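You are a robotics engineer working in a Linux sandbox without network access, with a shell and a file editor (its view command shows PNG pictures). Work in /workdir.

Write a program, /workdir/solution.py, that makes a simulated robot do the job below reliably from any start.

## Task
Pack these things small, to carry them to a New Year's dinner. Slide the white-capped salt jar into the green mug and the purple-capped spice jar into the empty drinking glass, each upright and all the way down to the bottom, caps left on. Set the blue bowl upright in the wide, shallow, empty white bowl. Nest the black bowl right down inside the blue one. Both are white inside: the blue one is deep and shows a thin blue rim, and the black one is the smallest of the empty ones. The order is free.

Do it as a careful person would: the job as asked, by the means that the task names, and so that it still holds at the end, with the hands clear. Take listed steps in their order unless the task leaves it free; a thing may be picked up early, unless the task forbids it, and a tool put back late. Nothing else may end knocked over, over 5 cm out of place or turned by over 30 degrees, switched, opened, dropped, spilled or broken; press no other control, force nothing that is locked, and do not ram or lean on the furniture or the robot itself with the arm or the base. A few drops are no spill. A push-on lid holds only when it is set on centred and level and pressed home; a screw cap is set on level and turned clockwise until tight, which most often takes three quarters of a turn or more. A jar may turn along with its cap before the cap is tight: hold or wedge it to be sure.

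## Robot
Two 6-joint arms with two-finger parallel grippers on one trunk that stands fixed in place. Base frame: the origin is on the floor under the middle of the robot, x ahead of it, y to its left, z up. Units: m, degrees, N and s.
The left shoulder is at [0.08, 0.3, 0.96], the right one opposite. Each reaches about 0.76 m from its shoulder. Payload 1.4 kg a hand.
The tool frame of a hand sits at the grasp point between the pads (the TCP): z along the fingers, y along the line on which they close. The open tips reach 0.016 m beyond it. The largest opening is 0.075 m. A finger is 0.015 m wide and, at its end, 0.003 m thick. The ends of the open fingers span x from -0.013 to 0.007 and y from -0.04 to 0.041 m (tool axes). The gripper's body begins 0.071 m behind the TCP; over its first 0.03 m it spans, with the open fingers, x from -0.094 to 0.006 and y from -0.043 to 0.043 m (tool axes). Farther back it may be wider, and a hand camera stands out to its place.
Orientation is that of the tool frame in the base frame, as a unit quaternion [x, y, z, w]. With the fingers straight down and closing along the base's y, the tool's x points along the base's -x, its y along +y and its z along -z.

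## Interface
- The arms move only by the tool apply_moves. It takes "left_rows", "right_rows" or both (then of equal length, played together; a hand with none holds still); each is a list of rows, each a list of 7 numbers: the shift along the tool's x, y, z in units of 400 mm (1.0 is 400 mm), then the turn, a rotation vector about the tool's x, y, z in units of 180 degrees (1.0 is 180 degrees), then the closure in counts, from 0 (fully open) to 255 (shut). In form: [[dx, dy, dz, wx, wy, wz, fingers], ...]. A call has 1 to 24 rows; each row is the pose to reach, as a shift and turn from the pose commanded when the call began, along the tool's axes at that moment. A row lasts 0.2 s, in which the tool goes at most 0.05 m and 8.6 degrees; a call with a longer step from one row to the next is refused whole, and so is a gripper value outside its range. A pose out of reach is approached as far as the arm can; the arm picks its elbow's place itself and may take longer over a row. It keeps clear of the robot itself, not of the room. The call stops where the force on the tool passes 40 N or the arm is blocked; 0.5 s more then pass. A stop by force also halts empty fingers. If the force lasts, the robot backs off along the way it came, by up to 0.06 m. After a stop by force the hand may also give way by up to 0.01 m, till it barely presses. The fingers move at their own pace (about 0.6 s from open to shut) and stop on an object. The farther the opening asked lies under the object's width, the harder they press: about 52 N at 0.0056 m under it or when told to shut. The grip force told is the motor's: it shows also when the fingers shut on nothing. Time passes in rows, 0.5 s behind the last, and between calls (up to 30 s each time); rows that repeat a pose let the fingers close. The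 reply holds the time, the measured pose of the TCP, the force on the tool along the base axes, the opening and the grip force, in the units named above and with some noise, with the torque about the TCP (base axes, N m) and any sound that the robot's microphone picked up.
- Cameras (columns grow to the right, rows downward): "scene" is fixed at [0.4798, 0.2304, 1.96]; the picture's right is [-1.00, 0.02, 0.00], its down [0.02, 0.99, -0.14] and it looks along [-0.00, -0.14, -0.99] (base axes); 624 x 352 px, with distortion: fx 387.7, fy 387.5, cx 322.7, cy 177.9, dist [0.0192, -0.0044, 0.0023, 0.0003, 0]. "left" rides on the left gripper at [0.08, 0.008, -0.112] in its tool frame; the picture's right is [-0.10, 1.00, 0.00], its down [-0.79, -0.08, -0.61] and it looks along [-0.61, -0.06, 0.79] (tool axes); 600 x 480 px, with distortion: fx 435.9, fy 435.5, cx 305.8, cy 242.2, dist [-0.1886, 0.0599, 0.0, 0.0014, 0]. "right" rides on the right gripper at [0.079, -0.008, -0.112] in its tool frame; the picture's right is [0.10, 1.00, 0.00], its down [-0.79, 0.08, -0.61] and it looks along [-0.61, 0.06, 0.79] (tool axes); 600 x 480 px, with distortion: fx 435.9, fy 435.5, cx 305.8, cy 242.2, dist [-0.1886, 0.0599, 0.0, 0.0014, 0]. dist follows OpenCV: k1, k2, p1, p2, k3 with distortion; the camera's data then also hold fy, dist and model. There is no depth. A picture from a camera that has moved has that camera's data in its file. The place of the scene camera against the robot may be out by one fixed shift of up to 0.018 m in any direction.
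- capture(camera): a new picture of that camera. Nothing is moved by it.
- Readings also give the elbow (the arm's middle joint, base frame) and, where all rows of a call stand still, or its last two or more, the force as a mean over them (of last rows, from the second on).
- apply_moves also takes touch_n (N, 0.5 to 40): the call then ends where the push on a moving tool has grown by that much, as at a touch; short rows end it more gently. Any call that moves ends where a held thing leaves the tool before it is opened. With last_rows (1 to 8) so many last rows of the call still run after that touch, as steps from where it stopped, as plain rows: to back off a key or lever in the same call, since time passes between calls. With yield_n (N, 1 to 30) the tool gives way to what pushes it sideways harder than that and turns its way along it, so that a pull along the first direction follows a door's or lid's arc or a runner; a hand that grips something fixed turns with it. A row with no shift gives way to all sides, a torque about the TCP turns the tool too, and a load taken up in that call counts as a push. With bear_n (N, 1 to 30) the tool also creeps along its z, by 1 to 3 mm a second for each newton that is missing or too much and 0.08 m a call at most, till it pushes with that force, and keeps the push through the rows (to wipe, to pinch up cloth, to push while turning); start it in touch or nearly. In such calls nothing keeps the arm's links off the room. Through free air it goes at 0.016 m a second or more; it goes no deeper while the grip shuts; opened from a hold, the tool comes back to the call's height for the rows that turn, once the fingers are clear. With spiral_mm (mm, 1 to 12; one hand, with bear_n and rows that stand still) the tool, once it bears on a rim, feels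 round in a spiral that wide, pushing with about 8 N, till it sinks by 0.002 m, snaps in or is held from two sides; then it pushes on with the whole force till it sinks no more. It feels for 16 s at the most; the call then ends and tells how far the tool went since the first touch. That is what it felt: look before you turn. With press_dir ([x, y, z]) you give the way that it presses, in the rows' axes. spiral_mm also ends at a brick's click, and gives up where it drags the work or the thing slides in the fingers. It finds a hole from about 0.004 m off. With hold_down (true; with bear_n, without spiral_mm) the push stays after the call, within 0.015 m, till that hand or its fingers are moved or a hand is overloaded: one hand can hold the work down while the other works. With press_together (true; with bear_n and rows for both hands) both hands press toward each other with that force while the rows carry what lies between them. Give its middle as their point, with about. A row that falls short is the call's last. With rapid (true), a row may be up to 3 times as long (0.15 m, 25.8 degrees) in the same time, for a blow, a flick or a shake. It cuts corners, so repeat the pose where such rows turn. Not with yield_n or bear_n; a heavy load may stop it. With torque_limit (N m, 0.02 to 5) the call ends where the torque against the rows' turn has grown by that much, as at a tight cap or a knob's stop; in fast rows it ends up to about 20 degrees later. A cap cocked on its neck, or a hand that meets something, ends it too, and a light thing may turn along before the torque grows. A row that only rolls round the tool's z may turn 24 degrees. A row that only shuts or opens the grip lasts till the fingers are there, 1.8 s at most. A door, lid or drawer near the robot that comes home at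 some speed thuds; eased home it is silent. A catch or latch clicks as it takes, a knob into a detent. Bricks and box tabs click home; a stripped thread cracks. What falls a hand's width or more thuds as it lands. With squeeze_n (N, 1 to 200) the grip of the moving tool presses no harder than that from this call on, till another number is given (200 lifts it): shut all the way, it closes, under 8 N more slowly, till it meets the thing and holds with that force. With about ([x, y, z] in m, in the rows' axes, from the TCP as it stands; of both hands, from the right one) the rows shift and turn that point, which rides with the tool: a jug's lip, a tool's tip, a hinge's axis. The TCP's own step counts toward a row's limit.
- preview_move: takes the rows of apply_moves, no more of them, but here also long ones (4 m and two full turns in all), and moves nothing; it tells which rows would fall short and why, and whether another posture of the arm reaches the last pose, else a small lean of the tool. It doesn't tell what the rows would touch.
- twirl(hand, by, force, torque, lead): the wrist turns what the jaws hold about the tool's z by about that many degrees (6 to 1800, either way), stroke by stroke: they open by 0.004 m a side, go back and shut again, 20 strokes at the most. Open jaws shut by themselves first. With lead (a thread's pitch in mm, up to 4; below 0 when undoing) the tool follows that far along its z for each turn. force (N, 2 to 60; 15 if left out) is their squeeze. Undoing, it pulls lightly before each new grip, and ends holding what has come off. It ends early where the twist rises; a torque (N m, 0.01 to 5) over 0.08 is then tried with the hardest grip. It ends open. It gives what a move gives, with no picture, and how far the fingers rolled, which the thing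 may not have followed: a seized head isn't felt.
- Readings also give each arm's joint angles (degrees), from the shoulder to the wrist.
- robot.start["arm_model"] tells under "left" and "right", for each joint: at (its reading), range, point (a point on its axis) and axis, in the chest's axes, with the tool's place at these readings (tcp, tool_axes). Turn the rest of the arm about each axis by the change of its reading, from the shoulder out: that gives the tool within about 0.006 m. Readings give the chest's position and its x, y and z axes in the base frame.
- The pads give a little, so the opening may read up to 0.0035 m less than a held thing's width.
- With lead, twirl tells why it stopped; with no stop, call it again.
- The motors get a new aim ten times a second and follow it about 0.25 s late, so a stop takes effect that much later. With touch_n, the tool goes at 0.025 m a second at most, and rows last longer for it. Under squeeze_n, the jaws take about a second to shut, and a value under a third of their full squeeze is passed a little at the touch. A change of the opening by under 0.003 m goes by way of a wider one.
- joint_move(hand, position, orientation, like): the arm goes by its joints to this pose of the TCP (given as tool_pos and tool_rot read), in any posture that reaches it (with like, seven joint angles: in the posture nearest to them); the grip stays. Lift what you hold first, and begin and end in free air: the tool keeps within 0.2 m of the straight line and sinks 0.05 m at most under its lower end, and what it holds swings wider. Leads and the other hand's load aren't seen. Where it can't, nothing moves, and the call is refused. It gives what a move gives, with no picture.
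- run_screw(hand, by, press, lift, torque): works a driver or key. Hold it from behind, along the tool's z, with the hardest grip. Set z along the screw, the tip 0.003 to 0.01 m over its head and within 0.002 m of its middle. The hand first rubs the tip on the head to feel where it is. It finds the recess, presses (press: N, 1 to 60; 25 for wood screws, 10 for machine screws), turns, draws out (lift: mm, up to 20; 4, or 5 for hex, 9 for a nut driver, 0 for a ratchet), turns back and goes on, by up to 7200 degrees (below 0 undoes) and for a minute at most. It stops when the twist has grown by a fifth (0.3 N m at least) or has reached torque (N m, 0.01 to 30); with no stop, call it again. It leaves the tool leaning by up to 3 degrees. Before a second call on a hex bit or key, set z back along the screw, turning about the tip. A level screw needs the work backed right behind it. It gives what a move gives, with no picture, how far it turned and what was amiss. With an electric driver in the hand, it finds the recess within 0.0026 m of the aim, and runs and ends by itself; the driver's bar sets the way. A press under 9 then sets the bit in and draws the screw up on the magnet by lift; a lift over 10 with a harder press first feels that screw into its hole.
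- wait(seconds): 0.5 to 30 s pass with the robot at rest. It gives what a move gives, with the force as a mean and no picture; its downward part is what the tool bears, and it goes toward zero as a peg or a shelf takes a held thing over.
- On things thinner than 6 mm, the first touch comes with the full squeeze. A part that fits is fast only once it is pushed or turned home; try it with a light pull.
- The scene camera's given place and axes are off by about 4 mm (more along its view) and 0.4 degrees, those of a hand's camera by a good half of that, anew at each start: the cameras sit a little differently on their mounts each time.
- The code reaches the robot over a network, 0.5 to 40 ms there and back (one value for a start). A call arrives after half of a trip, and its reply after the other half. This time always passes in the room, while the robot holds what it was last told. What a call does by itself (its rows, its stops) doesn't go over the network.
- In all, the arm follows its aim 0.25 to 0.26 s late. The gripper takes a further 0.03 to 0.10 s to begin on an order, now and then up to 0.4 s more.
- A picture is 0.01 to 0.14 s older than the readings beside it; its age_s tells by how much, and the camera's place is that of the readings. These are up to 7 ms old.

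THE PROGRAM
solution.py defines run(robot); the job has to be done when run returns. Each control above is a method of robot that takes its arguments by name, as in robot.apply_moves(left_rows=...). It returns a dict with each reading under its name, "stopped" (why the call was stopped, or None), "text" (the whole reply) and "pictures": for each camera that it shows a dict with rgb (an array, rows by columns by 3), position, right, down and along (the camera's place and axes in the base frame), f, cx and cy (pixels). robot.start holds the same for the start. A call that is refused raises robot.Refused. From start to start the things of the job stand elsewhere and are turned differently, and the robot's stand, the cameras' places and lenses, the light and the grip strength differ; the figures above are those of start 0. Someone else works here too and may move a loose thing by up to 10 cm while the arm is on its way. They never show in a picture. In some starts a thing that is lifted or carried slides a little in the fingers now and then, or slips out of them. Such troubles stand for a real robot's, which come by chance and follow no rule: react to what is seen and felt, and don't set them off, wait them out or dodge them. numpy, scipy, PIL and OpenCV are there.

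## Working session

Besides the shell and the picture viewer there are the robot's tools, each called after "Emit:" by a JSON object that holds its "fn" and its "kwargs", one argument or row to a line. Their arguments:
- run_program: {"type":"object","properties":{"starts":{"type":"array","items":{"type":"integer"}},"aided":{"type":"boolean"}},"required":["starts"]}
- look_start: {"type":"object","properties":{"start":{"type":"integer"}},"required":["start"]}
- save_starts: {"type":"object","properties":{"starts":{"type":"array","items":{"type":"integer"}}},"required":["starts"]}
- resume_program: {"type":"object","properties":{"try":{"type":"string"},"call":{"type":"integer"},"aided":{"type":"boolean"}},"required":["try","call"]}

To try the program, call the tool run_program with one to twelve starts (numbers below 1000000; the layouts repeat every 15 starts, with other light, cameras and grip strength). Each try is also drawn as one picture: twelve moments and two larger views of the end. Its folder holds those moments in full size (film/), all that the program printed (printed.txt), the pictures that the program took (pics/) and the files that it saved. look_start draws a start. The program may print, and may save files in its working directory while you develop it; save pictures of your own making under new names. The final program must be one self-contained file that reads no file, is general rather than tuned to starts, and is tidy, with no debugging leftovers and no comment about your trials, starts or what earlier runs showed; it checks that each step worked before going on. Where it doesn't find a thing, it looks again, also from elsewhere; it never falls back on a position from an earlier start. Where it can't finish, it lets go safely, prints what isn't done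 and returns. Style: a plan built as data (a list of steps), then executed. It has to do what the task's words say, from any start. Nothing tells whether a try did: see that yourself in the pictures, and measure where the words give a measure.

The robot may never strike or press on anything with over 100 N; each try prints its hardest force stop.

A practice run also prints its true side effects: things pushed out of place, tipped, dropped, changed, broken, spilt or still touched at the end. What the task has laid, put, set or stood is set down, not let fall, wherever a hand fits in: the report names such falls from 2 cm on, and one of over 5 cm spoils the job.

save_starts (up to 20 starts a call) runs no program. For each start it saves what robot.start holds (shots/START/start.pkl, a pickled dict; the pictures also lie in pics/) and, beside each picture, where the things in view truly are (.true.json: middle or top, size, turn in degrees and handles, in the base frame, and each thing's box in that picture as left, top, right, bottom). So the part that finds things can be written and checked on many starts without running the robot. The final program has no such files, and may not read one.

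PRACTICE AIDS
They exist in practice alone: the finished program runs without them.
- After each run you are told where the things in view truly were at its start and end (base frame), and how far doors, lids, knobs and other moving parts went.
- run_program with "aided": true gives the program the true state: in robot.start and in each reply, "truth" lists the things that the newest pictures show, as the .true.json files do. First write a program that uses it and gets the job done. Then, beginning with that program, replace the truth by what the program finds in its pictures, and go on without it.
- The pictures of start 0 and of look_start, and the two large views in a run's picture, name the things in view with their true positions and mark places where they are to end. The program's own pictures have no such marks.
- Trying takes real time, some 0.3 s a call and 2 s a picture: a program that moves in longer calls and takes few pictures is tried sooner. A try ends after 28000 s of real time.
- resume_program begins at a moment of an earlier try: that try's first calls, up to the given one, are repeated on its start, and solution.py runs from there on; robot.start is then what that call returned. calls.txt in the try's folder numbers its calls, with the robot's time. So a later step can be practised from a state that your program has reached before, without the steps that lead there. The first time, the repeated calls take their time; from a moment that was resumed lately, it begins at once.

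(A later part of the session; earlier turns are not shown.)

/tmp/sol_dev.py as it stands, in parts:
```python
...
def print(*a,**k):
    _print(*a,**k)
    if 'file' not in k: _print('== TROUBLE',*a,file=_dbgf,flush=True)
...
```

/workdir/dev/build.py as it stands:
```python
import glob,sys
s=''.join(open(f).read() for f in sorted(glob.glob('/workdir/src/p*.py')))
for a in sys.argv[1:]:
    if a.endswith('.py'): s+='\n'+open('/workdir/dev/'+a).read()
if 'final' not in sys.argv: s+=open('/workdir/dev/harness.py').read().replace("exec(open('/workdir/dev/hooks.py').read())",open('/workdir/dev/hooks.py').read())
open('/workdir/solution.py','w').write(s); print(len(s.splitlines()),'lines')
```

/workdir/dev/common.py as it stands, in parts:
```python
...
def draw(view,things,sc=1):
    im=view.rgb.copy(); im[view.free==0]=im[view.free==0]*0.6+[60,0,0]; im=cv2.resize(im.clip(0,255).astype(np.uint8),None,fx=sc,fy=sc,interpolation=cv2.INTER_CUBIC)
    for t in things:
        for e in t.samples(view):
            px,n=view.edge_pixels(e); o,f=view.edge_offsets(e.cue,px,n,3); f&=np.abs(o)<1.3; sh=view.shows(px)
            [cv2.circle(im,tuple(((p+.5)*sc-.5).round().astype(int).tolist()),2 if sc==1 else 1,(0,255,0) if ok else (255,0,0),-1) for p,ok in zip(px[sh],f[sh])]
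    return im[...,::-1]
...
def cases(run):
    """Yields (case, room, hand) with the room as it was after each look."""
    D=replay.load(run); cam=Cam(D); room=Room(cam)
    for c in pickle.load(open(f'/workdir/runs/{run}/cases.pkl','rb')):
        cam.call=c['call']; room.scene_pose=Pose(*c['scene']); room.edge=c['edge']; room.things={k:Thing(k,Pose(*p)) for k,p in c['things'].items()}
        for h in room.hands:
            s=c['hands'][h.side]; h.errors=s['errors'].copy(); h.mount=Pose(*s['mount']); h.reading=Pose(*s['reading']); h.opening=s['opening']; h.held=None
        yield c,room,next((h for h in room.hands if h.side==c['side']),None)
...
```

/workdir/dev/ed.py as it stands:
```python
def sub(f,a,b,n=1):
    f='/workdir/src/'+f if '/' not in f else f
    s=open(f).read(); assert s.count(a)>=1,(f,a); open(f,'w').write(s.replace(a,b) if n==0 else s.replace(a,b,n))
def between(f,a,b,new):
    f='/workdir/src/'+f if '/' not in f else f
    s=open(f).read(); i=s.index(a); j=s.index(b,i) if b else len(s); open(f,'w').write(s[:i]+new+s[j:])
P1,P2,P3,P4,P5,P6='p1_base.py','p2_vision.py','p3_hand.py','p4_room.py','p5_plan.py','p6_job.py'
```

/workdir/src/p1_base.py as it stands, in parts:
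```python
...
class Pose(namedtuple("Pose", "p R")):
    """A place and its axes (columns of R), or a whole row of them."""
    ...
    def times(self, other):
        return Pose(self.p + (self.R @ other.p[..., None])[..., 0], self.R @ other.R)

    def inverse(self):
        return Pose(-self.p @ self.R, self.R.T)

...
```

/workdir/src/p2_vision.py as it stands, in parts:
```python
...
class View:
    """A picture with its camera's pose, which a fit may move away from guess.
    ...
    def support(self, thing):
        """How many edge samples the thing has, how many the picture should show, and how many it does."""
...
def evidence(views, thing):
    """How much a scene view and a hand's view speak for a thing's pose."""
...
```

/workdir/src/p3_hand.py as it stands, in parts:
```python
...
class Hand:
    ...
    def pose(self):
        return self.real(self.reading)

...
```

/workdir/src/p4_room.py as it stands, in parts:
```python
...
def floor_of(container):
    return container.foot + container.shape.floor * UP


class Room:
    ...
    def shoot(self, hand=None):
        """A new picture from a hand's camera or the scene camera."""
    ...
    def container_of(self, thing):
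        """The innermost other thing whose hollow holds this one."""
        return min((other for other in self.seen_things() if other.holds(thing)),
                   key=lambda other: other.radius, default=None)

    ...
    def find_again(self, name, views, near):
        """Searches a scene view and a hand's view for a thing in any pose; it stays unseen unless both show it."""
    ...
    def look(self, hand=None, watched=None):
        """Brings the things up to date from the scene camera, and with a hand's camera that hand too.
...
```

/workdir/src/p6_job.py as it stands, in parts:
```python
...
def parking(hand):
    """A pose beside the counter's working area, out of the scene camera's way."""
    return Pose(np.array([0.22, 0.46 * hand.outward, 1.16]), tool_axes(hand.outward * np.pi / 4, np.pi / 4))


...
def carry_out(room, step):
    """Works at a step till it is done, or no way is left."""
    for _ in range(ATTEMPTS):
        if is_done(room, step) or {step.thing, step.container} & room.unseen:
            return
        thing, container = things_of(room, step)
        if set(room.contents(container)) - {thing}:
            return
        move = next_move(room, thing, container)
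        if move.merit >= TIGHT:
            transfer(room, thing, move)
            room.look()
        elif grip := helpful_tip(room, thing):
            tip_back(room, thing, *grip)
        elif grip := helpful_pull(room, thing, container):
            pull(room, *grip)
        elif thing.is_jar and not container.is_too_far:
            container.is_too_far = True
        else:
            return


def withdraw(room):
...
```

Emit:
{"fn": "run_program", "kwargs": {
  "starts": [214,215,216,217,218,219,220,221]
}}

```text
start 214: the program ran to its end; ended at 373 s after 260 calls; force stops 0; side effects: none; picture: runs/048_start214/film.png
truly, at the start (base frame, m): coarse salt jar middle [0.665, -0.19, 0.954], turned -90.0 degrees; mug middle [0.74, -0.025, 0.961], turned 20.0 degrees; garlic powder jar middle [0.696, 0.172, 0.957], turned -131.0 degrees; tumbler middle [0.653, 0.272, 0.96], turned -8.0 degrees; noodle bowl middle [0.503, -0.21, 0.956], turned 89.0 degrees; pasta bowl middle [0.504, 0.05, 0.936], turned -85.0 degrees; cereal bowl middle [0.494, 0.395, 0.948], turned 61.0 degrees; top drawer middle [0.628, -0.249, 0.784], slid to 0.0 (shut 0.0, open 0.475); oven mode dial middle [0.367, -0.63, 0.812], turned to 0.0 degrees (shut 0.0, open 270.0); coarse salt cap middle [0.665, -0.19, 0.989], turned -90.0 degrees; pan cupboard door middle [0.429, 0.241, 0.513], turned to 0.0 degrees (shut 0.0, open 108.0); second drawer middle [0.628, -0.249, 0.639], slid to 0.0 (shut 0.0, open 0.475); garlic powder cap middle [0.696, 0.172, 0.995], turned -131.0 degrees; black pepper jar middle [0.725, -0.265, 0.957], turned -70.0 degrees; black pepper cap middle [0.725, -0.265, 0.995], turned -70.0 degrees; teaspoon middle [0.545, -0.641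, 0.921], turned -90.0 degrees
truly, at the end (base frame, m): coarse salt jar middle [0.727, -0.025, 0.961], turned -70.0 degrees; mug middle [0.74, -0.023, 0.961], turned 21.0 degrees; garlic powder jar middle [0.657, 0.271, 0.969], turned -100.0 degrees; tumbler middle [0.653, 0.272, 0.96], turned -8.0 degrees; noodle bowl middle [0.502, 0.052, 0.963], turned 119.0 degrees; pasta bowl middle [0.504, 0.05, 0.936], turned -85.0 degrees; cereal bowl middle [0.502, 0.052, 0.972], turned 18.0 degrees; oven mode dial middle [0.367, -0.63, 0.812], turned to 0.0 degrees (shut 0.0, open 270.0)
truly, parts that move: top drawer slides from 0 (shut) to 475 (open) mm: 0 at the start, 0 to 0 on the way, 0 at the end; oven mode dial turns from 0 (shut) to 270 (open) degrees: 0 at the start, 0 to 0 on the way, 0 at the end; pan cupboard door turns from 0 (shut) to 108 (open) degrees: 0 at the start, 0 to 0 on the way, 0 at the end; second drawer slides from 0 (shut) to 475 (open) mm: 0 at the start, 0 to 0 on the way, 0 at the end; rear left burner knob turns from 0 (shut) to 150 (open) degrees: 0 at the start, 0 to 0 on the way, 0 at the end; pepper mill crank turns from 0 (shut) to 360 (open) degrees: 0 at the start, 0 to 0 on the way, 0 at the end; kitchen scale tare button slides from 0 (shut) to 2 (open) mm: -0 at the start, -0 to -0 on the way, -0 at the end; front left burner knob turns from 0 (shut) to 150 (open) degrees: 0 at the start, 0 to 0 on the way, 0 at the end

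start 215: the program ran to its end; ended at 459 s after 300 calls; force stops 0; side effects: none; picture: runs/048_start215/film.png
truly, at the start (base frame, m): coarse salt jar middle [0.665, -0.09, 0.954], turned -90.0 degrees; mug middle [0.745, 0.132, 0.961], turned 98.0 degrees; garlic powder jar middle [0.706, 0.238, 0.957], turned -74.0 degrees; tumbler middle [0.643, 0.428, 0.96], turned 0.0 degrees; noodle bowl middle [0.496, -0.132, 0.956], turned 122.0 degrees; pasta bowl middle [0.53, 0.16, 0.936], turned -90.0 degrees; cereal bowl middle [0.493, 0.378, 0.948], turned -6.0 degrees; oven mode dial middle [0.367, -0.53, 0.812], turned to 0.0 degrees (shut 0.0, open 270.0); teaspoon middle [0.545, -0.541, 0.921], turned -90.0 degrees; top drawer middle [0.628, -0.149, 0.784], slid to 0.0 (shut 0.0, open 0.475); pan cupboard door middle [0.429, 0.341, 0.513], turned to 0.0 degrees (shut 0.0, open 108.0); garlic powder cap middle [0.706, 0.238, 0.995], turned -74.0 degrees; rear left burner knob middle [0.719, -0.393, 0.925], turned to 0.0 degrees (shut 0.0, open 150.0); rice glass middle [0.54, -0.65, 0.96], turned -90.0 degrees; coarse salt cap middle [0.665, -0.09, 0.989], turned -90.0 degrees; second drawer middle [0.628, -0.149, 0.639], slid to 0.0 (shut 0.0, open 0.475)
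truly, at the end (base frame, m): coarse salt jar middle [0.752, 0.114, 0.961], turned -103.0 degrees; mug middle [0.744, 0.132, 0.961], turned 98.0 degrees; garlic powder jar middle [0.645, 0.431, 0.969], turned -63.0 degrees; tumbler middle [0.643, 0.428, 0.96], turned 0.0 degrees; noodle bowl middle [0.527, 0.16, 0.963], turned 149.0 degrees; pasta bowl middle [0.53, 0.16, 0.936], turned -90.0 degrees; cereal bowl middle [0.527, 0.162, 0.972], turned -30.0 degrees; oven mode dial middle [0.367, -0.53, 0.812], turned to 0.0 degrees (shut 0.0, open 270.0); teaspoon middle [0.545, -0.541, 0.921], turned -90.0 degrees; rice glass middle [0.54, -0.65, 0.96], turned -90.0 degrees; garlic powder cap middle [0.645, 0.431, 1.007], turned -63.0 degrees
truly, parts that move: oven mode dial turns from 0 (shut) to 270 (open) degrees: 0 at the start, 0 to 0 on the way, 0 at the end; top drawer slides from 0 (shut) to 475 (open) mm: 0 at the start, 0 to 0 on the way, 0 at the end; pan cupboard door turns from 0 (shut) to 108 (open) degrees: 0 at the start, 0 to 0 on the way, 0 at the end; rear left burner knob turns from 0 (shut) to 150 (open) degrees: 0 at the start, 0 to 0 on the way, 0 at the end; second drawer slides from 0 (shut) to 475 (open) mm: 0 at the start, 0 to 0 on the way, 0 at the end; pepper mill crank turns from 0 (shut) to 360 (open) degrees: 0 at the start, 0 to 0 on the way, 0 at the end; kitchen scale tare button slides from 0 (shut) to 2 (open) mm: -0 at the start, -0 to -0 on the way, -0 at the end; front left burner knob turns from 0 (shut) to 150 (open) degrees: 0 at the start, 0 to 0 on the way, 0 at the end
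Not done: the salt jar isn't seen in the green mug.

start 216: the program ran to its end; ended at 374 s after 268 calls; force stops 0; side effects: none; picture: runs/048_start216/film.png
truly, at the start (base frame, m): coarse salt jar middle [0.665, -0.09, 0.954], turned -90.0 degrees; mug middle [0.724, 0.025, 0.961], turned 7.0 degrees; garlic powder jar middle [0.708, 0.246, 0.957], turned -89.0 degrees; tumbler middle [0.635, 0.395, 0.96], turned -104.0 degrees; noodle bowl middle [0.505, -0.159, 0.956], turned 80.0 degrees; pasta bowl middle [0.491, 0.187, 0.936], turned 92.0 degrees; cereal bowl middle [0.469, 0.425, 0.948], turned 70.0 degrees; top drawer middle [0.628, -0.149, 0.784], slid to 0.0 (shut 0.0, open 0.475); pan cupboard door middle [0.429, 0.341, 0.513], turned to 0.0 degrees (shut 0.0, open 108.0); garlic powder cap middle [0.708, 0.246, 0.995], turned -89.0 degrees; rear left burner knob middle [0.719, -0.393, 0.925], turned to 0.0 degrees (shut 0.0, open 150.0); coarse salt cap middle [0.665, -0.09, 0.989], turned -90.0 degrees; second drawer middle [0.628, -0.149, 0.639], slid to 0.0 (shut 0.0, open 0.475); black pepper jar middle [0.725, -0.165, 0.957], turned -70.0 degrees
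truly, at the end (base frame, m): coarse salt jar middle [0.707, 0.02, 0.961], turned -66.0 degrees; mug middle [0.724, 0.025, 0.961], turned 9.0 degrees; garlic powder jar middle [0.633, 0.399, 0.969], turned -31.0 degrees; tumbler middle [0.635, 0.395, 0.96], turned -104.0 degrees; noodle bowl middle [0.495, 0.187, 0.963], turned 91.0 degrees; pasta bowl middle [0.491, 0.187, 0.936], turned 92.0 degrees; cereal bowl middle [0.497, 0.185, 0.973], turned 40.0 degrees; teaspoon middle [0.545, -0.541, 0.921], turned -90.0 degrees; rice glass middle [0.54, -0.65, 0.96], turned -90.0 degrees
truly, parts that move: top drawer slides from 0 (shut) to 475 (open) mm: 0 at the start, 0 to 0 on the way, 0 at the end; pan cupboard door turns from 0 (shut) to 108 (open) degrees: 0 at the start, 0 to 0 on the way, 0 at the end; rear left burner knob turns from 0 (shut) to 150 (open) degrees: 0 at the start, 0 to 0 on the way, 0 at the end; second drawer slides from 0 (shut) to 475 (open) mm: 0 at the start, 0 to 0 on the way, 0 at the end; pepper mill crank turns from 0 (shut) to 360 (open) degrees: 0 at the start, 0 to 0 on the way, 0 at the end; kitchen scale tare button slides from 0 (shut) to 2 (open) mm: -0 at the start, -0 to -0 on the way, -0 at the end; front left burner knob turns from 0 (shut) to 150 (open) degrees: 0 at the start, 0 to 0 on the way, 0 at the end

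start 217: the program ran to its end; ended at 360 s after 264 calls; force stops 0; side effects: none; picture: runs/048_start217/film.png
truly, at the start (base frame, m): coarse salt jar middle [0.615, -0.09, 0.954], turned -90.0 degrees; mug middle [0.687, 0.036, 0.961], turned 136.0 degrees; garlic powder jar middle [0.657, 0.209, 0.957], turned -126.0 degrees; tumbler middle [0.6, 0.41, 0.96], turned -90.0 degrees; noodle bowl middle [0.458, -0.129, 0.956], turned -173.0 degrees; pasta bowl middle [0.48, 0.16, 0.936], turned -90.0 degrees; cereal bowl middle [0.452, 0.466, 0.948], turned 174.0 degrees; oven mode dial middle [0.317, -0.53, 0.812], turned to 0.0 degrees (shut 0.0, open 270.0); teaspoon middle [0.495, -0.541, 0.921], turned -90.0 degrees; rice glass middle [0.49, -0.65, 0.96], turned -90.0 degrees; top drawer middle [0.578, -0.149, 0.784], slid to 0.0 (shut 0.0, open 0.475); rear left burner knob middle [0.669, -0.393, 0.925], turned to 0.0 degrees (shut 0.0, open 150.0); pan cupboard door middle [0.379, 0.341, 0.513], turned to 0.0 degrees (shut 0.0, open 108.0); front left burner knob middle [0.669, -0.493, 0.925], turned to 0.0 degrees (shut 0.0, open 150.0); garlic powder cap middle [0.657, 0.209, 0.995], turned -126.0 degrees; second drawer middle [0.578, -0.149, 0.639], slid to 0.0 (shut 0.0, open 0.475)
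truly, at the end (base frame, m): coarse salt jar middle [0.708, 0.03, 0.961], turned -87.0 degrees; mug middle [0.691, 0.039, 0.961], turned 133.0 degrees; garlic powder jar middle [0.6, 0.412, 0.969], turned -61.0 degrees; tumbler middle [0.6, 0.41, 0.96], turned -90.0 degrees; noodle bowl middle [0.48, 0.159, 0.963], turned -134.0 degrees; pasta bowl middle [0.48, 0.16, 0.936], turned -90.0 degrees; cereal bowl middle [0.48, 0.158, 0.971], turned 127.0 degrees; oven mode dial middle [0.317, -0.53, 0.812], turned to 0.0 degrees (shut 0.0, open 270.0); teaspoon middle [0.495, -0.541, 0.921], turned -90.0 degrees; rice glass middle [0.49, -0.65, 0.96], turned -90.0 degrees; garlic powder cap middle [0.6, 0.412, 1.007], turned -61.0 degrees
truly, parts that move: oven mode dial turns from 0 (shut) to 270 (open) degrees: 0 at the start, 0 to 0 on the way, 0 at the end; top drawer slides from 0 (shut) to 475 (open) mm: 0 at the start, 0 to 0 on the way, 0 at the end; rear left burner knob turns from 0 (shut) to 150 (open) degrees: 0 at the start, 0 to 0 on the way, 0 at the end; pan cupboard door turns from 0 (shut) to 108 (open) degrees: 0 at the start, 0 to 0 on the way, 0 at the end; front left burner knob turns from 0 (shut) to 150 (open) degrees: 0 at the start, 0 to 0 on the way, 0 at the end; second drawer slides from 0 (shut) to 475 (open) mm: 0 at the start, 0 to 0 on the way, 0 at the end; pepper mill crank turns from 0 (shut) to 360 (open) degrees: 0 at the start, 0 to 0 on the way, 0 at the end; kitchen scale tare button slides from 0 (shut) to 2 (open) mm: -0 at the start, -0 to -0 on the way, -0 at the end

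start 218: the program ran to its end; ended at 560 s after 374 calls; force stops 0; side effects: none; picture: runs/048_start218/film.png
truly, at the start (base frame, m): coarse salt jar middle [0.665, -0.19, 0.954], turned -90.0 degrees; mug middle [0.747, 0.005, 0.961], turned -85.0 degrees; garlic powder jar middle [0.694, 0.152, 0.957], turned 136.0 degrees; tumbler middle [0.653, 0.353, 0.96], turned -9.0 degrees; noodle bowl middle [0.472, -0.196, 0.956], turned -2.0 degrees; pasta bowl middle [0.519, 0.042, 0.936], turned 93.0 degrees; cereal bowl middle [0.496, 0.359, 0.948], turned 96.0 degrees; oven mode dial middle [0.367, -0.63, 0.812], turned to 0.0 degrees (shut 0.0, open 270.0); top drawer middle [0.628, -0.249, 0.784], slid to 0.0 (shut 0.0, open 0.475); coarse salt cap middle [0.665, -0.19, 0.989], turned -90.0 degrees; pan cupboard door middle [0.429, 0.241, 0.513], turned to 0.0 degrees (shut 0.0, open 108.0); second drawer middle [0.628, -0.249, 0.639], slid to 0.0 (shut 0.0, open 0.475); black pepper jar middle [0.725, -0.265, 0.957], turned -70.0 degrees; garlic powder cap middle [0.694, 0.152, 0.995], turned 136.0 degrees; teaspoon middle [0.545, -0.641, 0.921], turned -90.0 degrees; black pepper cap middle [0.725, -0.265, 0.995], turned -70.0 degrees
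truly, at the end (base frame, m): coarse salt jar middle [0.749, 0.019, 0.961], turned -103.0 degrees; mug middle [0.746, 0.005, 0.961], turned -85.0 degrees; garlic powder jar middle [0.656, 0.356, 0.969], turned -153.0 degrees; tumbler middle [0.653, 0.353, 0.96], turned -9.0 degrees; noodle bowl middle [0.52, 0.045, 0.963], turned 20.0 degrees; pasta bowl middle [0.519, 0.042, 0.936], turned 93.0 degrees; cereal bowl middle [0.521, 0.045, 0.973], turned 53.0 degrees; oven mode dial middle [0.367, -0.63, 0.812], turned to 0.0 degrees (shut 0.0, open 270.0)
truly, parts that move: oven mode dial turns from 0 (shut) to 270 (open) degrees: 0 at the start, 0 to 0 on the way, 0 at the end; top drawer slides from 0 (shut) to 475 (open) mm: 0 at the start, 0 to 0 on the way, 0 at the end; pan cupboard door turns from 0 (shut) to 108 (open) degrees: 0 at the start, 0 to 0 on the way, 0 at the end; second drawer slides from 0 (shut) to 475 (open) mm: 0 at the start, 0 to 0 on the way, 0 at the end; pepper mill crank turns from 0 (shut) to 360 (open) degrees: 0 at the start, 0 to 0 on the way, 0 at the end; rear left burner knob turns from 0 (shut) to 150 (open) degrees: 0 at the start, 0 to 0 on the way, 0 at the end; kitchen scale tare button slides from 0 (shut) to 2 (open) mm: -0 at the start, -0 to -0 on the way, -0 at the end; front left burner knob turns from 0 (shut) to 150 (open) degrees: 0 at the start, 0 to 0 on the way, 0 at the end
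the fingers haven't taken the black bowl well
right arm: the salt jar has slipped out

start 219: the program ran to its end; ended at 467 s after 344 calls; force stops 0; side effects: none; picture: runs/048_start219/film.png
truly, at the start (base frame, m): coarse salt jar middle [0.665, -0.29, 0.954], turned -90.0 degrees; mug middle [0.731, -0.075, 0.961], turned 101.0 degrees; garlic powder jar middle [0.682, 0.127, 0.957], turned -19.0 degrees; tumbler middle [0.65, 0.284, 0.96], turned -8.0 degrees; noodle bowl middle [0.52, -0.319, 0.956], turned -179.0 degrees; pasta bowl middle [0.53, -0.04, 0.936], turned -90.0 degrees; cereal bowl middle [0.464, 0.219, 0.948], turned 10.0 degrees; top drawer middle [0.628, -0.349, 0.784], slid to 0.0 (shut 0.0, open 0.475); coarse salt cap middle [0.665, -0.29, 0.989], turned -90.0 degrees; second drawer middle [0.628, -0.349, 0.639], slid to 0.0 (shut 0.0, open 0.475); pan cupboard door middle [0.429, 0.141, 0.513], turned to 0.0 degrees (shut 0.0, open 108.0); black pepper jar middle [0.725, -0.365, 0.957], turned -70.0 degrees; garlic powder cap middle [0.682, 0.127, 0.995], turned -19.0 degrees; black pepper cap middle [0.725, -0.365, 0.995], turned -70.0 degrees; oven mode dial middle [0.367, -0.73, 0.812], turned to 0.0 degrees (shut 0.0, open 270.0)
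truly, at the end (base frame, m): coarse salt jar middle [0.742, -0.091, 0.961], turned -52.0 degrees; mug middle [0.733, -0.075, 0.961], turned 101.0 degrees; garlic powder jar middle [0.653, 0.286, 0.969], turned 3.0 degrees; tumbler middle [0.65, 0.284, 0.96], turned -8.0 degrees; noodle bowl middle [0.53, -0.037, 0.963], turned -144.0 degrees; pasta bowl middle [0.53, -0.04, 0.936], turned -90.0 degrees; cereal bowl middle [0.532, -0.038, 0.972], turned -39.0 degrees
truly, parts that move: top drawer slides from 0 (shut) to 475 (open) mm: 0 at the start, 0 to 0 on the way, 0 at the end; second drawer slides from 0 (shut) to 475 (open) mm: 0 at the start, 0 to 0 on the way, 0 at the end; pan cupboard door turns from 0 (shut) to 108 (open) degrees: 0 at the start, 0 to 0 on the way, 0 at the end; oven mode dial turns from 0 (shut) to 270 (open) degrees: 0 at the start, 0 to 0 on the way, 0 at the end; rear left burner knob turns from 0 (shut) to 150 (open) degrees: 0 at the start, 0 to 0 on the way, 0 at the end; pepper mill crank turns from 0 (shut) to 360 (open) degrees: 0 at the start, 0 to 0 on the way, 0 at the end; kitchen scale tare button slides from 0 (shut) to 2 (open) mm: -0 at the start, -0 to -0 on the way, -0 at the end; front left burner knob turns from 0 (shut) to 150 (open) degrees: 0 at the start, 0 to 0 on the way, 0 at the end
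the blue bowl has slid in the fingers
the fingers haven't taken the black bowl well

start 220: the program ran to its end; ended at 491 s after 336 calls; force stops 0; side effects: none; picture: runs/048_start220/film.png
truly, at the start (base frame, m): mug middle [0.733, -0.082, 0.961], turned -140.0 degrees; garlic powder jar middle [0.682, 0.142, 0.957], turned 171.0 degrees; tumbler middle [0.631, 0.275, 0.96], turned -4.0 degrees; noodle bowl middle [0.501, -0.382, 0.956], turned -83.0 degrees; pasta bowl middle [0.502, -0.07, 0.936], turned -82.0 degrees; cereal bowl middle [0.48, 0.21, 0.948], turned 109.0 degrees; top drawer middle [0.628, -0.349, 0.784], slid to 0.0 (shut 0.0, open 0.475); coarse salt cap middle [0.665, -0.29, 0.989], turned -90.0 degrees; second drawer middle [0.628, -0.349, 0.639], slid to 0.0 (shut 0.0, open 0.475); garlic powder cap middle [0.682, 0.142, 0.995], turned 171.0 degrees; pan cupboard door middle [0.429, 0.141, 0.513], turned to 0.0 degrees (shut 0.0, open 108.0); black pepper cap middle [0.725, -0.365, 0.995], turned -70.0 degrees; oven mode dial middle [0.367, -0.73, 0.812], turned to 0.0 degrees (shut 0.0, open 270.0)
truly, at the end (base frame, m): coarse salt jar middle [0.745, -0.07, 0.961], turned -51.0 degrees; mug middle [0.733, -0.082, 0.961], turned -141.0 degrees; garlic powder jar middle [0.63, 0.275, 0.969], turned 131.0 degrees; tumbler middle [0.631, 0.275, 0.96], turned -3.0 degrees; noodle bowl middle [0.505, -0.07, 0.963], turned -45.0 degrees; pasta bowl middle [0.502, -0.07, 0.936], turned -82.0 degrees; cereal bowl middle [0.505, -0.071, 0.973], turned 82.0 degrees
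truly, parts that move: top drawer slides from 0 (shut) to 475 (open) mm: 0 at the start, 0 to 0 on the way, 0 at the end; second drawer slides from 0 (shut) to 475 (open) mm: 0 at the start, 0 to 0 on the way, 0 at the end; pan cupboard door turns from 0 (shut) to 108 (open) degrees: 0 at the start, 0 to 0 on the way, 0 at the end; oven mode dial turns from 0 (shut) to 270 (open) degrees: 0 at the start, 0 to 0 on the way, 0 at the end; rear left burner knob turns from 0 (shut) to 150 (open) degrees: 0 at the start, 0 to 0 on the way, 0 at the end; pepper mill crank turns from 0 (shut) to 360 (open) degrees: 0 at the start, 0 to 0 on the way, 0 at the end; kitchen scale tare button slides from 0 (shut) to 2 (open) mm: -0 at the start, -0 to -0 on the way, -0 at the end; front left burner knob turns from 0 (shut) to 150 (open) degrees: 0 at the start, 0 to 0 on the way, 0 at the end
right arm: the salt jar has slipped out

start 221: the program ran to its end; ended at 388 s after 278 calls; force stops 0; side effects: none; picture: runs/048_start221/film.png
truly, at the start (base frame, m): coarse salt jar middle [0.665, -0.09, 0.954], turned -90.0 degrees; mug middle [0.749, 0.073, 0.961], turned -11.0 degrees; garlic powder jar middle [0.708, 0.196, 0.957], turned 11.0 degrees; tumbler middle [0.642, 0.41, 0.96], turned -70.0 degrees; noodle bowl middle [0.523, -0.084, 0.956], turned -95.0 degrees; pasta bowl middle [0.488, 0.196, 0.936], turned 87.0 degrees; cereal bowl middle [0.479, 0.479, 0.948], turned -67.0 degrees; oven mode dial middle [0.367, -0.53, 0.812], turned to 0.0 degrees (shut 0.0, open 270.0); teaspoon middle [0.545, -0.541, 0.921], turned -90.0 degrees; top drawer middle [0.628, -0.149, 0.784], slid to 0.0 (shut 0.0, open 0.475); pan cupboard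 door middle [0.429, 0.341, 0.513], turned to 0.0 degrees (shut 0.0, open 108.0); rice glass middle [0.54, -0.65, 0.96], turned -90.0 degrees; rear left burner knob middle [0.719, -0.393, 0.925], turned to 0.0 degrees (shut 0.0, open 150.0); coarse salt cap middle [0.665, -0.09, 0.989], turned -90.0 degrees; second drawer middle [0.628, -0.149, 0.639], slid to 0.0 (shut 0.0, open 0.475); black pepper jar middle [0.725, -0.165, 0.957], turned -70.0 degrees
truly, at the end (base frame, m): coarse salt jar middle [0.734, 0.071, 0.961], turned -53.0 degrees; mug middle [0.749, 0.072, 0.961], turned -9.0 degrees; garlic powder jar middle [0.643, 0.407, 0.969], turned 85.0 degrees; tumbler middle [0.642, 0.409, 0.96], turned -69.0 degrees; noodle bowl middle [0.492, 0.191, 0.963], turned -53.0 degrees; pasta bowl middle [0.488, 0.196, 0.936], turned 87.0 degrees; cereal bowl middle [0.493, 0.19, 0.973], turned -108.0 degrees; oven mode dial middle [0.367, -0.53, 0.812], turned to 0.0 degrees (shut 0.0, open 270.0); teaspoon middle [0.545, -0.541, 0.921], turned -90.0 degrees; rice glass middle [0.54, -0.65, 0.96], turned -90.0 degrees; garlic powder cap middle [0.643, 0.407, 1.007], turned 85.0 degrees
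truly, parts that move: oven mode dial turns from 0 (shut) to 270 (open) degrees: 0 at the start, 0 to 0 on the way, 0 at the end; top drawer slides from 0 (shut) to 475 (open) mm: 0 at the start, 0 to 0 on the way, 0 at the end; pan cupboard door turns from 0 (shut) to 108 (open) degrees: 0 at the start, 0 to 0 on the way, 0 at the end; rear left burner knob turns from 0 (shut) to 150 (open) degrees: 0 at the start, 0 to 0 on the way, 0 at the end; second drawer slides from 0 (shut) to 475 (open) mm: 0 at the start, 0 to 0 on the way, 0 at the end; pepper mill crank turns from 0 (shut) to 360 (open) degrees: 0 at the start, 0 to 0 on the way, 0 at the end; kitchen scale tare button slides from 0 (shut) to 2 (open) mm: -0 at the start, -0 to -0 on the way, -0 at the end; front left burner knob turns from 0 (shut) to 150 (open) degrees: 0 at the start, 0 to 0 on the way, 0 at the end
```

```bash
cd /workdir; ls runs/048_start215/pics/*.png | sort -V | tail -22 | xargs -n1 basename | tr '\n' ' '; tail -45 runs/048_start215/calls.txt | tr '\n' ';'
```

```text
264_scene.png 265_scene.png 268_scene.png 269_right.png 275_scene.png 276_left.png 279_scene.png 280_left.png 284_scene.png 285_left.png 287_scene.png 288_left.png 292_scene.png 293_left.png 295_scene.png 296_left.png 298_scene.png 299_left.png 315_scene.png 316_scene.png 319_scene.png 320_left.png 256 395.9 s apply_moves;257 395.9 s capture;258 395.9 s capture;259 397.3 s apply_moves;260 398.8 s apply_moves;261 400.4 s apply_moves;262 400.4 s capture;263 400.4 s capture;264 402.2 s apply_moves;265 402.2 s capture;266 402.3 s capture;267 404.2 s apply_moves;268 406.1 s apply_moves;269 407.6 s apply_moves;270 407.7 s capture;271 407.7 s capture;272 413.0 s apply_moves;273 413.1 s capture;274 413.1 s capture;275 416.4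 s apply_moves;276 416.4 s capture;277 416.4 s capture;278 418.8 s apply_moves;279 420.4 s apply_moves;280 421.9 s apply_moves;281 423.4 s apply_moves;282 425.0 s apply_moves;283 426.9 s apply_moves;284 428.3 s apply_moves;285 429.4 s apply_moves;286 432.4 s apply_moves;287 433.7 s apply_moves;288 434.9 s apply_moves;289 435.8 s apply_moves;290 440.4 s apply_moves;291 441.3 s apply_moves;292 441.4 s capture;293 441.5 s capture;294 445.3 s apply_moves;295 446.2 s apply_moves;296 446.2 s capture;297 446.3 s capture;298 453.8 s apply_moves;299 457.6 s apply_moves;300 458.6 s apply_moves;
```

View /workdir/runs/048_start215/film.png

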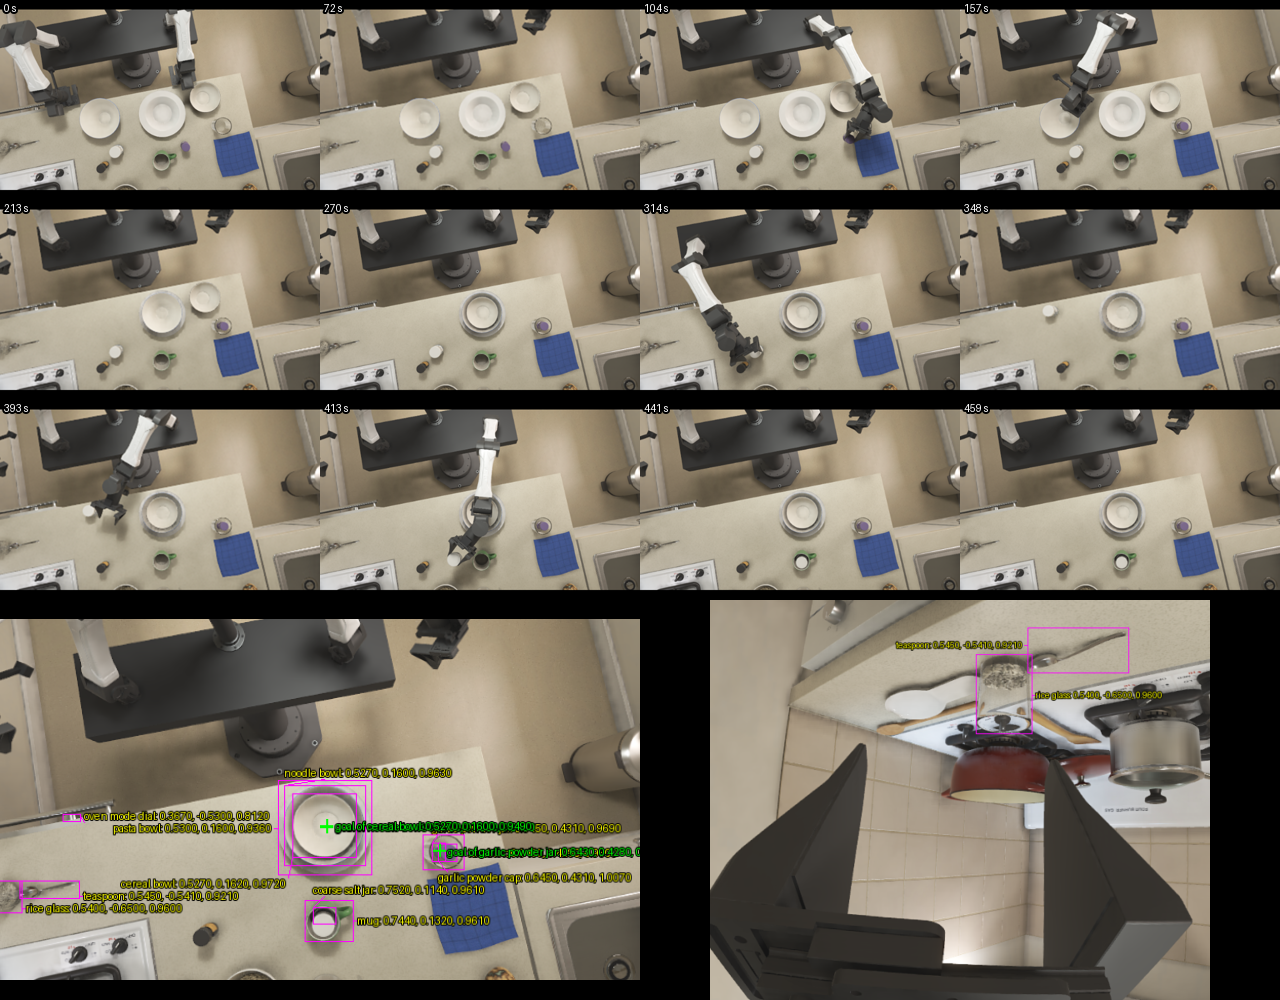

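```bash
cd /workdir && python3 dev/build.py
```

```text
2270 lines
```

Emit:
{"fn": "resume_program", "kwargs": {
  "try": "runs/048_start215",
  "call": 0,
  "aided": true
}}

```text
refused: call: 1 to 300 in that try
```

```bash
cd /workdir && cp dev/final_v5.py solution.py; ls runs | tail -2; grep -A1 EXAMINED runs/049_start215/debug.txt | cut -c1-170; grep TROUBLE runs/049_start215/debug.txt
```

```text
048_start220
048_start221grep: runs/049_start215/debug.txt: No such file or directory
grep: runs/049_start215/debug.txt: No such file or directory
```

```bash
cd /workdir && python3 dev/build.py
```

```text
2270 lines
```

Emit:
{"fn": "run_program", "kwargs": {
  "starts": [215],
  "aided": true
}}

```text
start 215: the program ran to its end; ended at 441 s after 313 calls; force stops 0; side effects: none; picture: runs/049_start215/film.png
truly, at the start (base frame, m): coarse salt jar middle [0.665, -0.09, 0.954], turned -90.0 degrees; mug middle [0.745, 0.132, 0.961], turned 98.0 degrees; garlic powder jar middle [0.706, 0.238, 0.957], turned -74.0 degrees; tumbler middle [0.643, 0.428, 0.96], turned 0.0 degrees; noodle bowl middle [0.496, -0.132, 0.956], turned 122.0 degrees; pasta bowl middle [0.53, 0.16, 0.936], turned -90.0 degrees; cereal bowl middle [0.493, 0.378, 0.948], turned -6.0 degrees; oven mode dial middle [0.367, -0.53, 0.812], turned to 0.0 degrees (shut 0.0, open 270.0); teaspoon middle [0.545, -0.541, 0.921], turned -90.0 degrees; top drawer middle [0.628, -0.149, 0.784], slid to 0.0 (shut 0.0, open 0.475); pan cupboard door middle [0.429, 0.341, 0.513], turned to 0.0 degrees (shut 0.0, open 108.0); garlic powder cap middle [0.706, 0.238, 0.995], turned -74.0 degrees; rear left burner knob middle [0.719, -0.393, 0.925], turned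 to 0.0 degrees (shut 0.0, open 150.0); rice glass middle [0.54, -0.65, 0.96], turned -90.0 degrees; coarse salt cap middle [0.665, -0.09, 0.989], turned -90.0 degrees; second drawer middle [0.628, -0.149, 0.639], slid to 0.0 (shut 0.0, open 0.475)
truly, at the end (base frame, m): coarse salt jar middle [0.744, 0.117, 0.961], turned -101.0 degrees; mug middle [0.744, 0.132, 0.961], turned 99.0 degrees; garlic powder jar middle [0.644, 0.43, 0.969], turned -64.0 degrees; tumbler middle [0.643, 0.428, 0.96], turned 0.0 degrees; noodle bowl middle [0.526, 0.162, 0.963], turned 148.0 degrees; pasta bowl middle [0.53, 0.16, 0.936], turned -90.0 degrees; cereal bowl middle [0.527, 0.162, 0.972], turned -31.0 degrees; oven mode dial middle [0.367, -0.53, 0.812], turned to 0.0 degrees (shut 0.0, open 270.0); teaspoon middle [0.545, -0.541, 0.921], turned -90.0 degrees; rice glass middle [0.54, -0.65, 0.96], turned -90.0 degrees; garlic powder cap middle [0.644, 0.43, 1.007], turned -64.0 degrees
truly, parts that move: oven mode dial turns from 0 (shut) to 270 (open) degrees: 0 at the start, 0 to 0 on the way, 0 at the end; top drawer slides from 0 (shut) to 475 (open) mm: 0 at the start, 0 to 0 on the way, 0 at the end; pan cupboard door turns from 0 (shut) to 108 (open) degrees: 0 at the start, 0 to 0 on the way, 0 at the end; rear left burner knob turns from 0 (shut) to 150 (open) degrees: 0 at the start, 0 to 0 on the way, 0 at the end; second drawer slides from 0 (shut) to 475 (open) mm: 0 at the start, 0 to 0 on the way, 0 at the end; pepper mill crank turns from 0 (shut) to 360 (open) degrees: 0 at the start, 0 to 0 on the way, 0 at the end; kitchen scale tare button slides from 0 (shut) to 2 (open) mm: -0 at the start, -0 to -0 on the way, -0 at the end; front left burner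 knob turns from 0 (shut) to 150 (open) degrees: 0 at the start, 0 to 0 on the way, 0 at the end
```

```bash
cd /workdir && cp dev/final_v5.py solution.py; R=$(ls -d runs/*_start215 | tail -1); echo $R; grep -A1 EXAMINED $R/debug.txt | cut -c1-170; grep TROUBLE $R/debug.txt
```

```text
runs/049_start215
EXAMINED spice[-2.  -7.5  0.1]
   foot spice  (array([642. , 422.5, 926.1]), 'tilt', 0.0, 'in', 'glass', ['28/28', '92/111'])
--
EXAMINED blue[-3.2 -7.1 -0.2]
   foot blue  (array([522.7, 154.9, 920.3]), 'tilt', 0.2, 'in', 'white', ['65/97', '199/204'])
--
EXAMINED black[-6.1 -6.4  0.6]tilt0.3/1
   foot black  (array([521. , 155.7, 938.6]), 'tilt', 0.3, 'in', 'blue', ['70/75', '204/207'])
--
EXAMINED salt[-4.3 -8.4  0.8]
   foot salt  (array([ 444.7, -188.4,  914.8]), 'tilt', 0.0, 'in', None, ['27/27', '91/107'])
--
EXAMINED salt[-2.5 -7.8 -0.4]
   foot salt  (array([741.5, 109.2, 920.6]), 'tilt', 0.0, 'in', 'mug', ['29/29', '49/49'])
```

```bash
cd /workdir && cat > /tmp/t2.py <<'EOF'
exec(open('/workdir/dev/common.py').read())
for c,room,hand in cases('049_start215'): pass
def load(n):
    p=json.load(open(f'/workdir/runs/048_start215/pics/{n}.json')); p['rgb']=cv2.imread(f'/workdir/runs/048_start215/pics/{n}.png')[...,::-1]; return p
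print(list(load('320_left')))
D=replay.load('049_start215'); S=D['start']
rd=Pose(np.array(S['left_tool_pos']),Rotation.from_quat(S['left_tool_rot']).as_matrix()); m0=rd.inverse().times(View(S['pictures']['left']).pose)
P={'scene':load('316_scene'),'left':load('320_left')}
class R:
    def capture(s,camera): return {'pictures':{camera:P[camera]}}
room.robot=R(); rng=np.random.default_rng(0); T=room.things; keep={k:t.pose for k,t in T.items()}; err=hand.errors.copy()
for i in range(8):
    for k in T: T[k].pose=keep[k]
    hand.errors=err.copy(); room.unseen={'salt'}
    T['salt'].pose=Pose(floor_of(T['mug'])+[*rng.normal(0,.004,2),0],np.eye(3))
    hand.reading=parking(hand); P['scene']=load('316_scene'); room.look(); above=room.shoot().view
    hand.reading=View(P['left']).pose.times(m0.inverse()); P['scene']=load('319_scene'); room.look(hand)
    views=[above,room.views[1]]
    rp=room.resting_poses
    def spy(v,g):
        for w,t in rp(v,g):
            e=evidence(v,t)
            if e>0: print('     ',w,round(w*e),(t.foot*1e3).round(),round(np.degrees(t.tilt)),[tuple(map(int,x.support(t)))[1:] for x in v])
            yield w,t
    room.resting_poses=spy
    room.find_again('salt',views,T['salt'].middle); del room.resting_poses
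    t=T['salt']; print(i,room.unseen,(t.foot*1e3).round(),np.degrees(t.tilt).round(1),getattr(room.container_of(t),'name',None),(T['mug'].foot*1e3).round())
cv2.imwrite('/tmp/m.png',draw(views[1],[T['salt'],T['mug']],2))
EOF
python3 /tmp/t2.py
```

```text
['position', 'right', 'down', 'along', 'f', 'cx', 'cy', 'fy', 'dist', 'model', 'age_s', 'rgb']
      1.3 77 [748. 107. 921.] 0 [(29, 29), (49, 49)]
      1.3 77 [748. 107. 921.] 0 [(29, 29), (49, 49)]
      1.3 77 [748. 107. 921.] 0 [(29, 29), (49, 49)]
0 set() [748. 107. 921.] 0.0 mug [744. 106. 914.]
      1.3 77 [748. 107. 921.] 0 [(29, 29), (49, 49)]
      1.3 77 [748. 107. 921.] 0 [(29, 29), (49, 49)]
      1.3 77 [748. 107. 921.] 0 [(29, 29), (49, 49)]
1 set() [748. 107. 921.] 0.0 mug [744. 106. 914.]
      1.3 77 [748. 107. 921.] 0 [(29, 29), (49, 49)]
      1.3 77 [748. 107. 921.] 0 [(29, 29), (49, 49)]
      1.3 77 [748. 107. 921.] 0 [(29, 29), (49, 49)]
2 set() [748. 107. 921.] 0.0 mug [744. 106. 914.]
      1.3 77 [748. 107. 921.] 0 [(29, 29), (49, 49)]
      1.3 77 [748. 107. 921.] 0 [(29, 29), (49, 49)]
      1.3 77 [748. 107. 921.] 0 [(29, 29), (49, 49)]
3 set() [748. 107. 921.] 0.0 mug [744. 106. 914.]
      1.3 77 [748. 107. 921.] 0 [(29, 29), (49, 49)]
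      1.3 77 [748. 107. 921.] 0 [(29, 29), (49, 49)]
      1.3 77 [748. 107. 921.] 0 [(29, 29), (49, 49)]
4 set() [748. 107. 921.] 0.0 mug [744. 106. 914.]
      1.3 77 [748. 107. 921.] 0 [(29, 29), (49, 49)]
      1.3 77 [748. 107. 921.] 0 [(29, 29), (49, 49)]
      1.3 77 [748. 107. 921.] 0 [(29, 29), (49, 49)]
5 set() [748. 107. 921.] 0.0 mug [744. 106. 914.]
      1.3 77 [748. 107. 921.] 0 [(29, 29), (49, 49)]
      1.3 77 [748. 107. 921.] 0 [(29, 29), (49, 49)]
      1.3 77 [748. 107. 921.] 0 [(29, 29), (49, 49)]
6 set() [748. 107. 921.] 0.0 mug [744. 106. 914.]
      1.3 77 [748. 107. 921.] 0 [(29, 29), (49, 49)]
      1.3 77 [748. 107. 921.] 0 [(29, 29), (49, 49)]
      1.3 77 [748. 107. 921.] 0 [(29, 29), (49, 49)]
7 set() [748. 107. 921.] 0.0 mug [744. 106. 914.]
```

```bash
cd /workdir && python3 - <<'EOF'
exec(open('dev/ed.py').read())
sub(P6,'''    """Works at a step till it is done, or no way is left."""''','''    """Works at a step till it is done; where no way is left, its thing is to be looked at afresh."""''')
sub(P6,'''            container.is_too_far = True
        else:
            return
''','''            container.is_too_far = True
        else:
            room.unseen.add(thing.name)
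            return
''')
EOF
sed -n 36,214p src/p1_base.py
```

```text
def unit(v):
    return v / (np.linalg.norm(v, axis=-1, keepdims=True) + 1e-12)


def dot(a, b):
    return (a * b).sum(-1)


def turn(rotvec):
    return Rotation.from_rotvec(rotvec).as_matrix()


def turn_between(r_from, r_to):
    """The rotation vector, in base axes, that takes r_from to r_to."""
    return Rotation.from_matrix(r_to @ np.swapaxes(r_from, -1, -2)).as_rotvec()


def turn_onto(a, b):
    """The shortest rotation that takes the direction a to b."""
    normal = np.cross(a, b)
    return turn(unit(normal) * np.arctan2(np.linalg.norm(normal, axis=-1), dot(a, b))[..., None])


def level(heading):
    """The level direction with this heading."""
    heading = np.asarray(heading, float)
    return np.stack([np.cos(heading), np.sin(heading), 0 * heading], -1)


def heading_of(v):
    return np.arctan2(v[..., 1], v[..., 0])


def flat(v):
    return v * [1, 1, 0]


def tool_axes(heading, pitch, roll=0.0):
    """Tool axes with the fingers pitched from straight down toward a heading."""
    angles = np.stack(np.broadcast_arrays(heading, np.pi - pitch, roll), -1)
    return Rotation.from_euler("ZYZ", angles).as_matrix()


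def axes_of(*columns):
    u, _, vt = np.linalg.svd(np.array(columns, float).T)
    return u @ vt


def swing(point, origins, axes):
    """The twists at a point, as columns, of turns about axes (rows) through origins."""
    return np.vstack([np.cross(axes, point - origins).T, np.transpose(axes)])


def slide(axes):
    """The twists, as columns, of shifts along axes (rows)."""
    return np.vstack([np.transpose(axes), np.zeros((3, len(axes)))])


class Pose(namedtuple("Pose", "p R")):
    """A place and its axes (columns of R), or a whole row of them."""

    def to_base(self, points):
        return self.p[..., None, :] + points @ np.swapaxes(self.R, -1, -2)

    def times(self, other):
        return Pose(self.p + (self.R @ other.p[..., None])[..., 0], self.R @ other.R)

    def inverse(self):
        return Pose(-self.p @ self.R, self.R.T)

    def shifted(self, shift):
        return Pose(self.p + shift, self.R)

    def twisted(self, twist):
        """Shifted by twist[:3] and turned on the spot by twist[3:]."""
        return Pose(self.p + twist[..., :3], turn(twist[..., 3:]) @ self.R)

    def turned_about(self, point, rotation):
        return Pose(point + rotation @ (self.p - point), rotation @ self.R)

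    def twist_to(self, other):
        return np.concatenate([other.p - self.p, turn_between(self.R, other.R)], -1)

    def near(self, other, within):
        """Whether the other pose is within this distance, and turned by less than ten times as much."""
        twist = self.twist_to(other)
        return np.linalg.norm(twist[:3]) < within and np.linalg.norm(twist[3:]) < 10 * within

    def at(self, index):
        return Pose(self.p[index], self.R[index])


def row_of(poses):
    """Joins single poses and rows of poses into one row."""
    return Pose(np.concatenate([np.reshape(pose.p, (-1, 3)) for pose in poses]),
                np.concatenate([np.reshape(pose.R, (-1, 3, 3)) for pose in poses]))


def straight(poses, step=0.012, angle=np.radians(4)):
    """A closely spaced row of poses along straight legs through the given ones."""
    legs = [poses[0]]
    for a, b in zip(poses, poses[1:]):
        twist = a.twist_to(b)
        count = int(max(np.linalg.norm(twist[:3]) / step, np.linalg.norm(twist[3:]) / angle)) + 1
        legs.append(a.twisted(np.linspace(0, 1, count + 1)[1:, None] * twist))
    return row_of(legs)


class Chain:
    """Closed-form kinematics of one arm, with its lengths taken from the arm model.

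    The joints are heading, shoulder (from upright), elbow bend, wrist bend,
    side bend and roll.
    """

    def __init__(self, model, chest):
        point = np.array(model["point"]) + chest
        roll_axis = unit(np.array(model["axis"][6]))
        crossing = point[6] + roll_axis * dot(point[5] - point[6], roll_axis)
        tool = Pose(np.array(model["tcp"]) + chest, axes_of(*model["tool_axes"]))
        self.base = np.r_[point[0, :2], point[1, 2]]
        self.offset = np.linalg.norm(point[1] - self.base)
        self.upper = np.linalg.norm(point[3] - point[1])
        self.fore = np.linalg.norm(point[4] - point[3])
        self.link = np.linalg.norm(crossing - point[4])
        self.crossing = (crossing - tool.p) @ tool.R
        real = [0, 1, 3, 4, 5, 6]
        span = np.radians(np.array(model["range"])[real] - np.array(model["at"])[real, None])
        self.limits = self.joints(tool)[0][:, None] + span
        self.limits[0] = np.radians([-120, 120])

    def joints(self, pose, bend=0.0):
        """The joint angles for a pose, and how far the arm could stretch beyond it.

        The elbow keeps at least this bend, even if the tool falls short for it.
        """
        crossing = pose.p + pose.R @ self.crossing
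        heading = heading_of(crossing - self.base)
        out, left = level(heading), level(heading + np.pi / 2)
        z = pose.R[..., 2]
        side = np.arcsin(np.clip(dot(z, left), -1, 1))
        slope = np.arctan2(dot(z, out), z[..., 2]) % (2 * np.pi)
        link = np.sin(slope)[..., None] * out + np.cos(slope)[..., None] * UP
        wrist = crossing - self.link * link - self.base
        ahead, above = dot(wrist, out) - self.offset, wrist[..., 2]
        stretch = np.hypot(ahead, above)
        cosine = (stretch**2 - self.upper**2 - self.fore**2) / (2 * self.upper * self.fore)
        elbow = np.arccos(np.clip(cosine, -1, np.cos(bend)))
        shoulder = np.arctan2(ahead, above) - np.arctan2(
            self.fore * np.sin(elbow), self.upper + self.fore * np.cos(elbow))
        x = np.cross(left, link)
        roll = np.arctan2(dot(pose.R[..., 0], np.cross(z, x)), dot(pose.R[..., 0], x))
        angles = np.stack([heading, shoulder, elbow, slope - shoulder - elbow, side, roll], -1)
        return angles, self.upper + self.fore - stretch

    def place(self, angles):
        """The tool's pose, and a point on each joint's axis with that axis."""
        out, left = level(angles[..., 0]), level(angles[..., 0] + np.pi / 2)
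        slopes = np.cumsum(angles[..., 1:4], -1)
        points = [self.base + 0 * out, self.base + self.offset * out]
        for index, length in enumerate((self.upper, self.fore, self.link)):
            slope = slopes[..., index, None]
            link = np.sin(slope) * out + np.cos(slope) * UP
            points.append(points[-1] + length * link)
        side, roll = angles[..., 4, None], angles[..., 5, None]
        z = np.cos(side) * link + np.sin(side) * left
        unrolled = np.cross(left, link)
        x = np.cos(roll) * unrolled + np.sin(roll) * np.cross(z, unrolled)
        R = np.stack([x, np.cross(z, x), z], -1)
        axes = np.stack([UP + 0 * out, left, left, left, -unrolled, z], -2)
        return Pose(points[-1] - R @ self.crossing, R), np.stack(points + points[-1:], -2), axes

    def spare(self, pose, offsets):
        """What is left of the reach and the joints' ranges, in metres; below 0 is out of reach."""
        angles, stretch = self.joints(pose)
        angles = angles - offsets
        room = np.minimum(angles - self.limits[:, 0], self.limits[:, 1] - angles)
        return np.minimum(stretch, 0.15 * room.min(-1))
```

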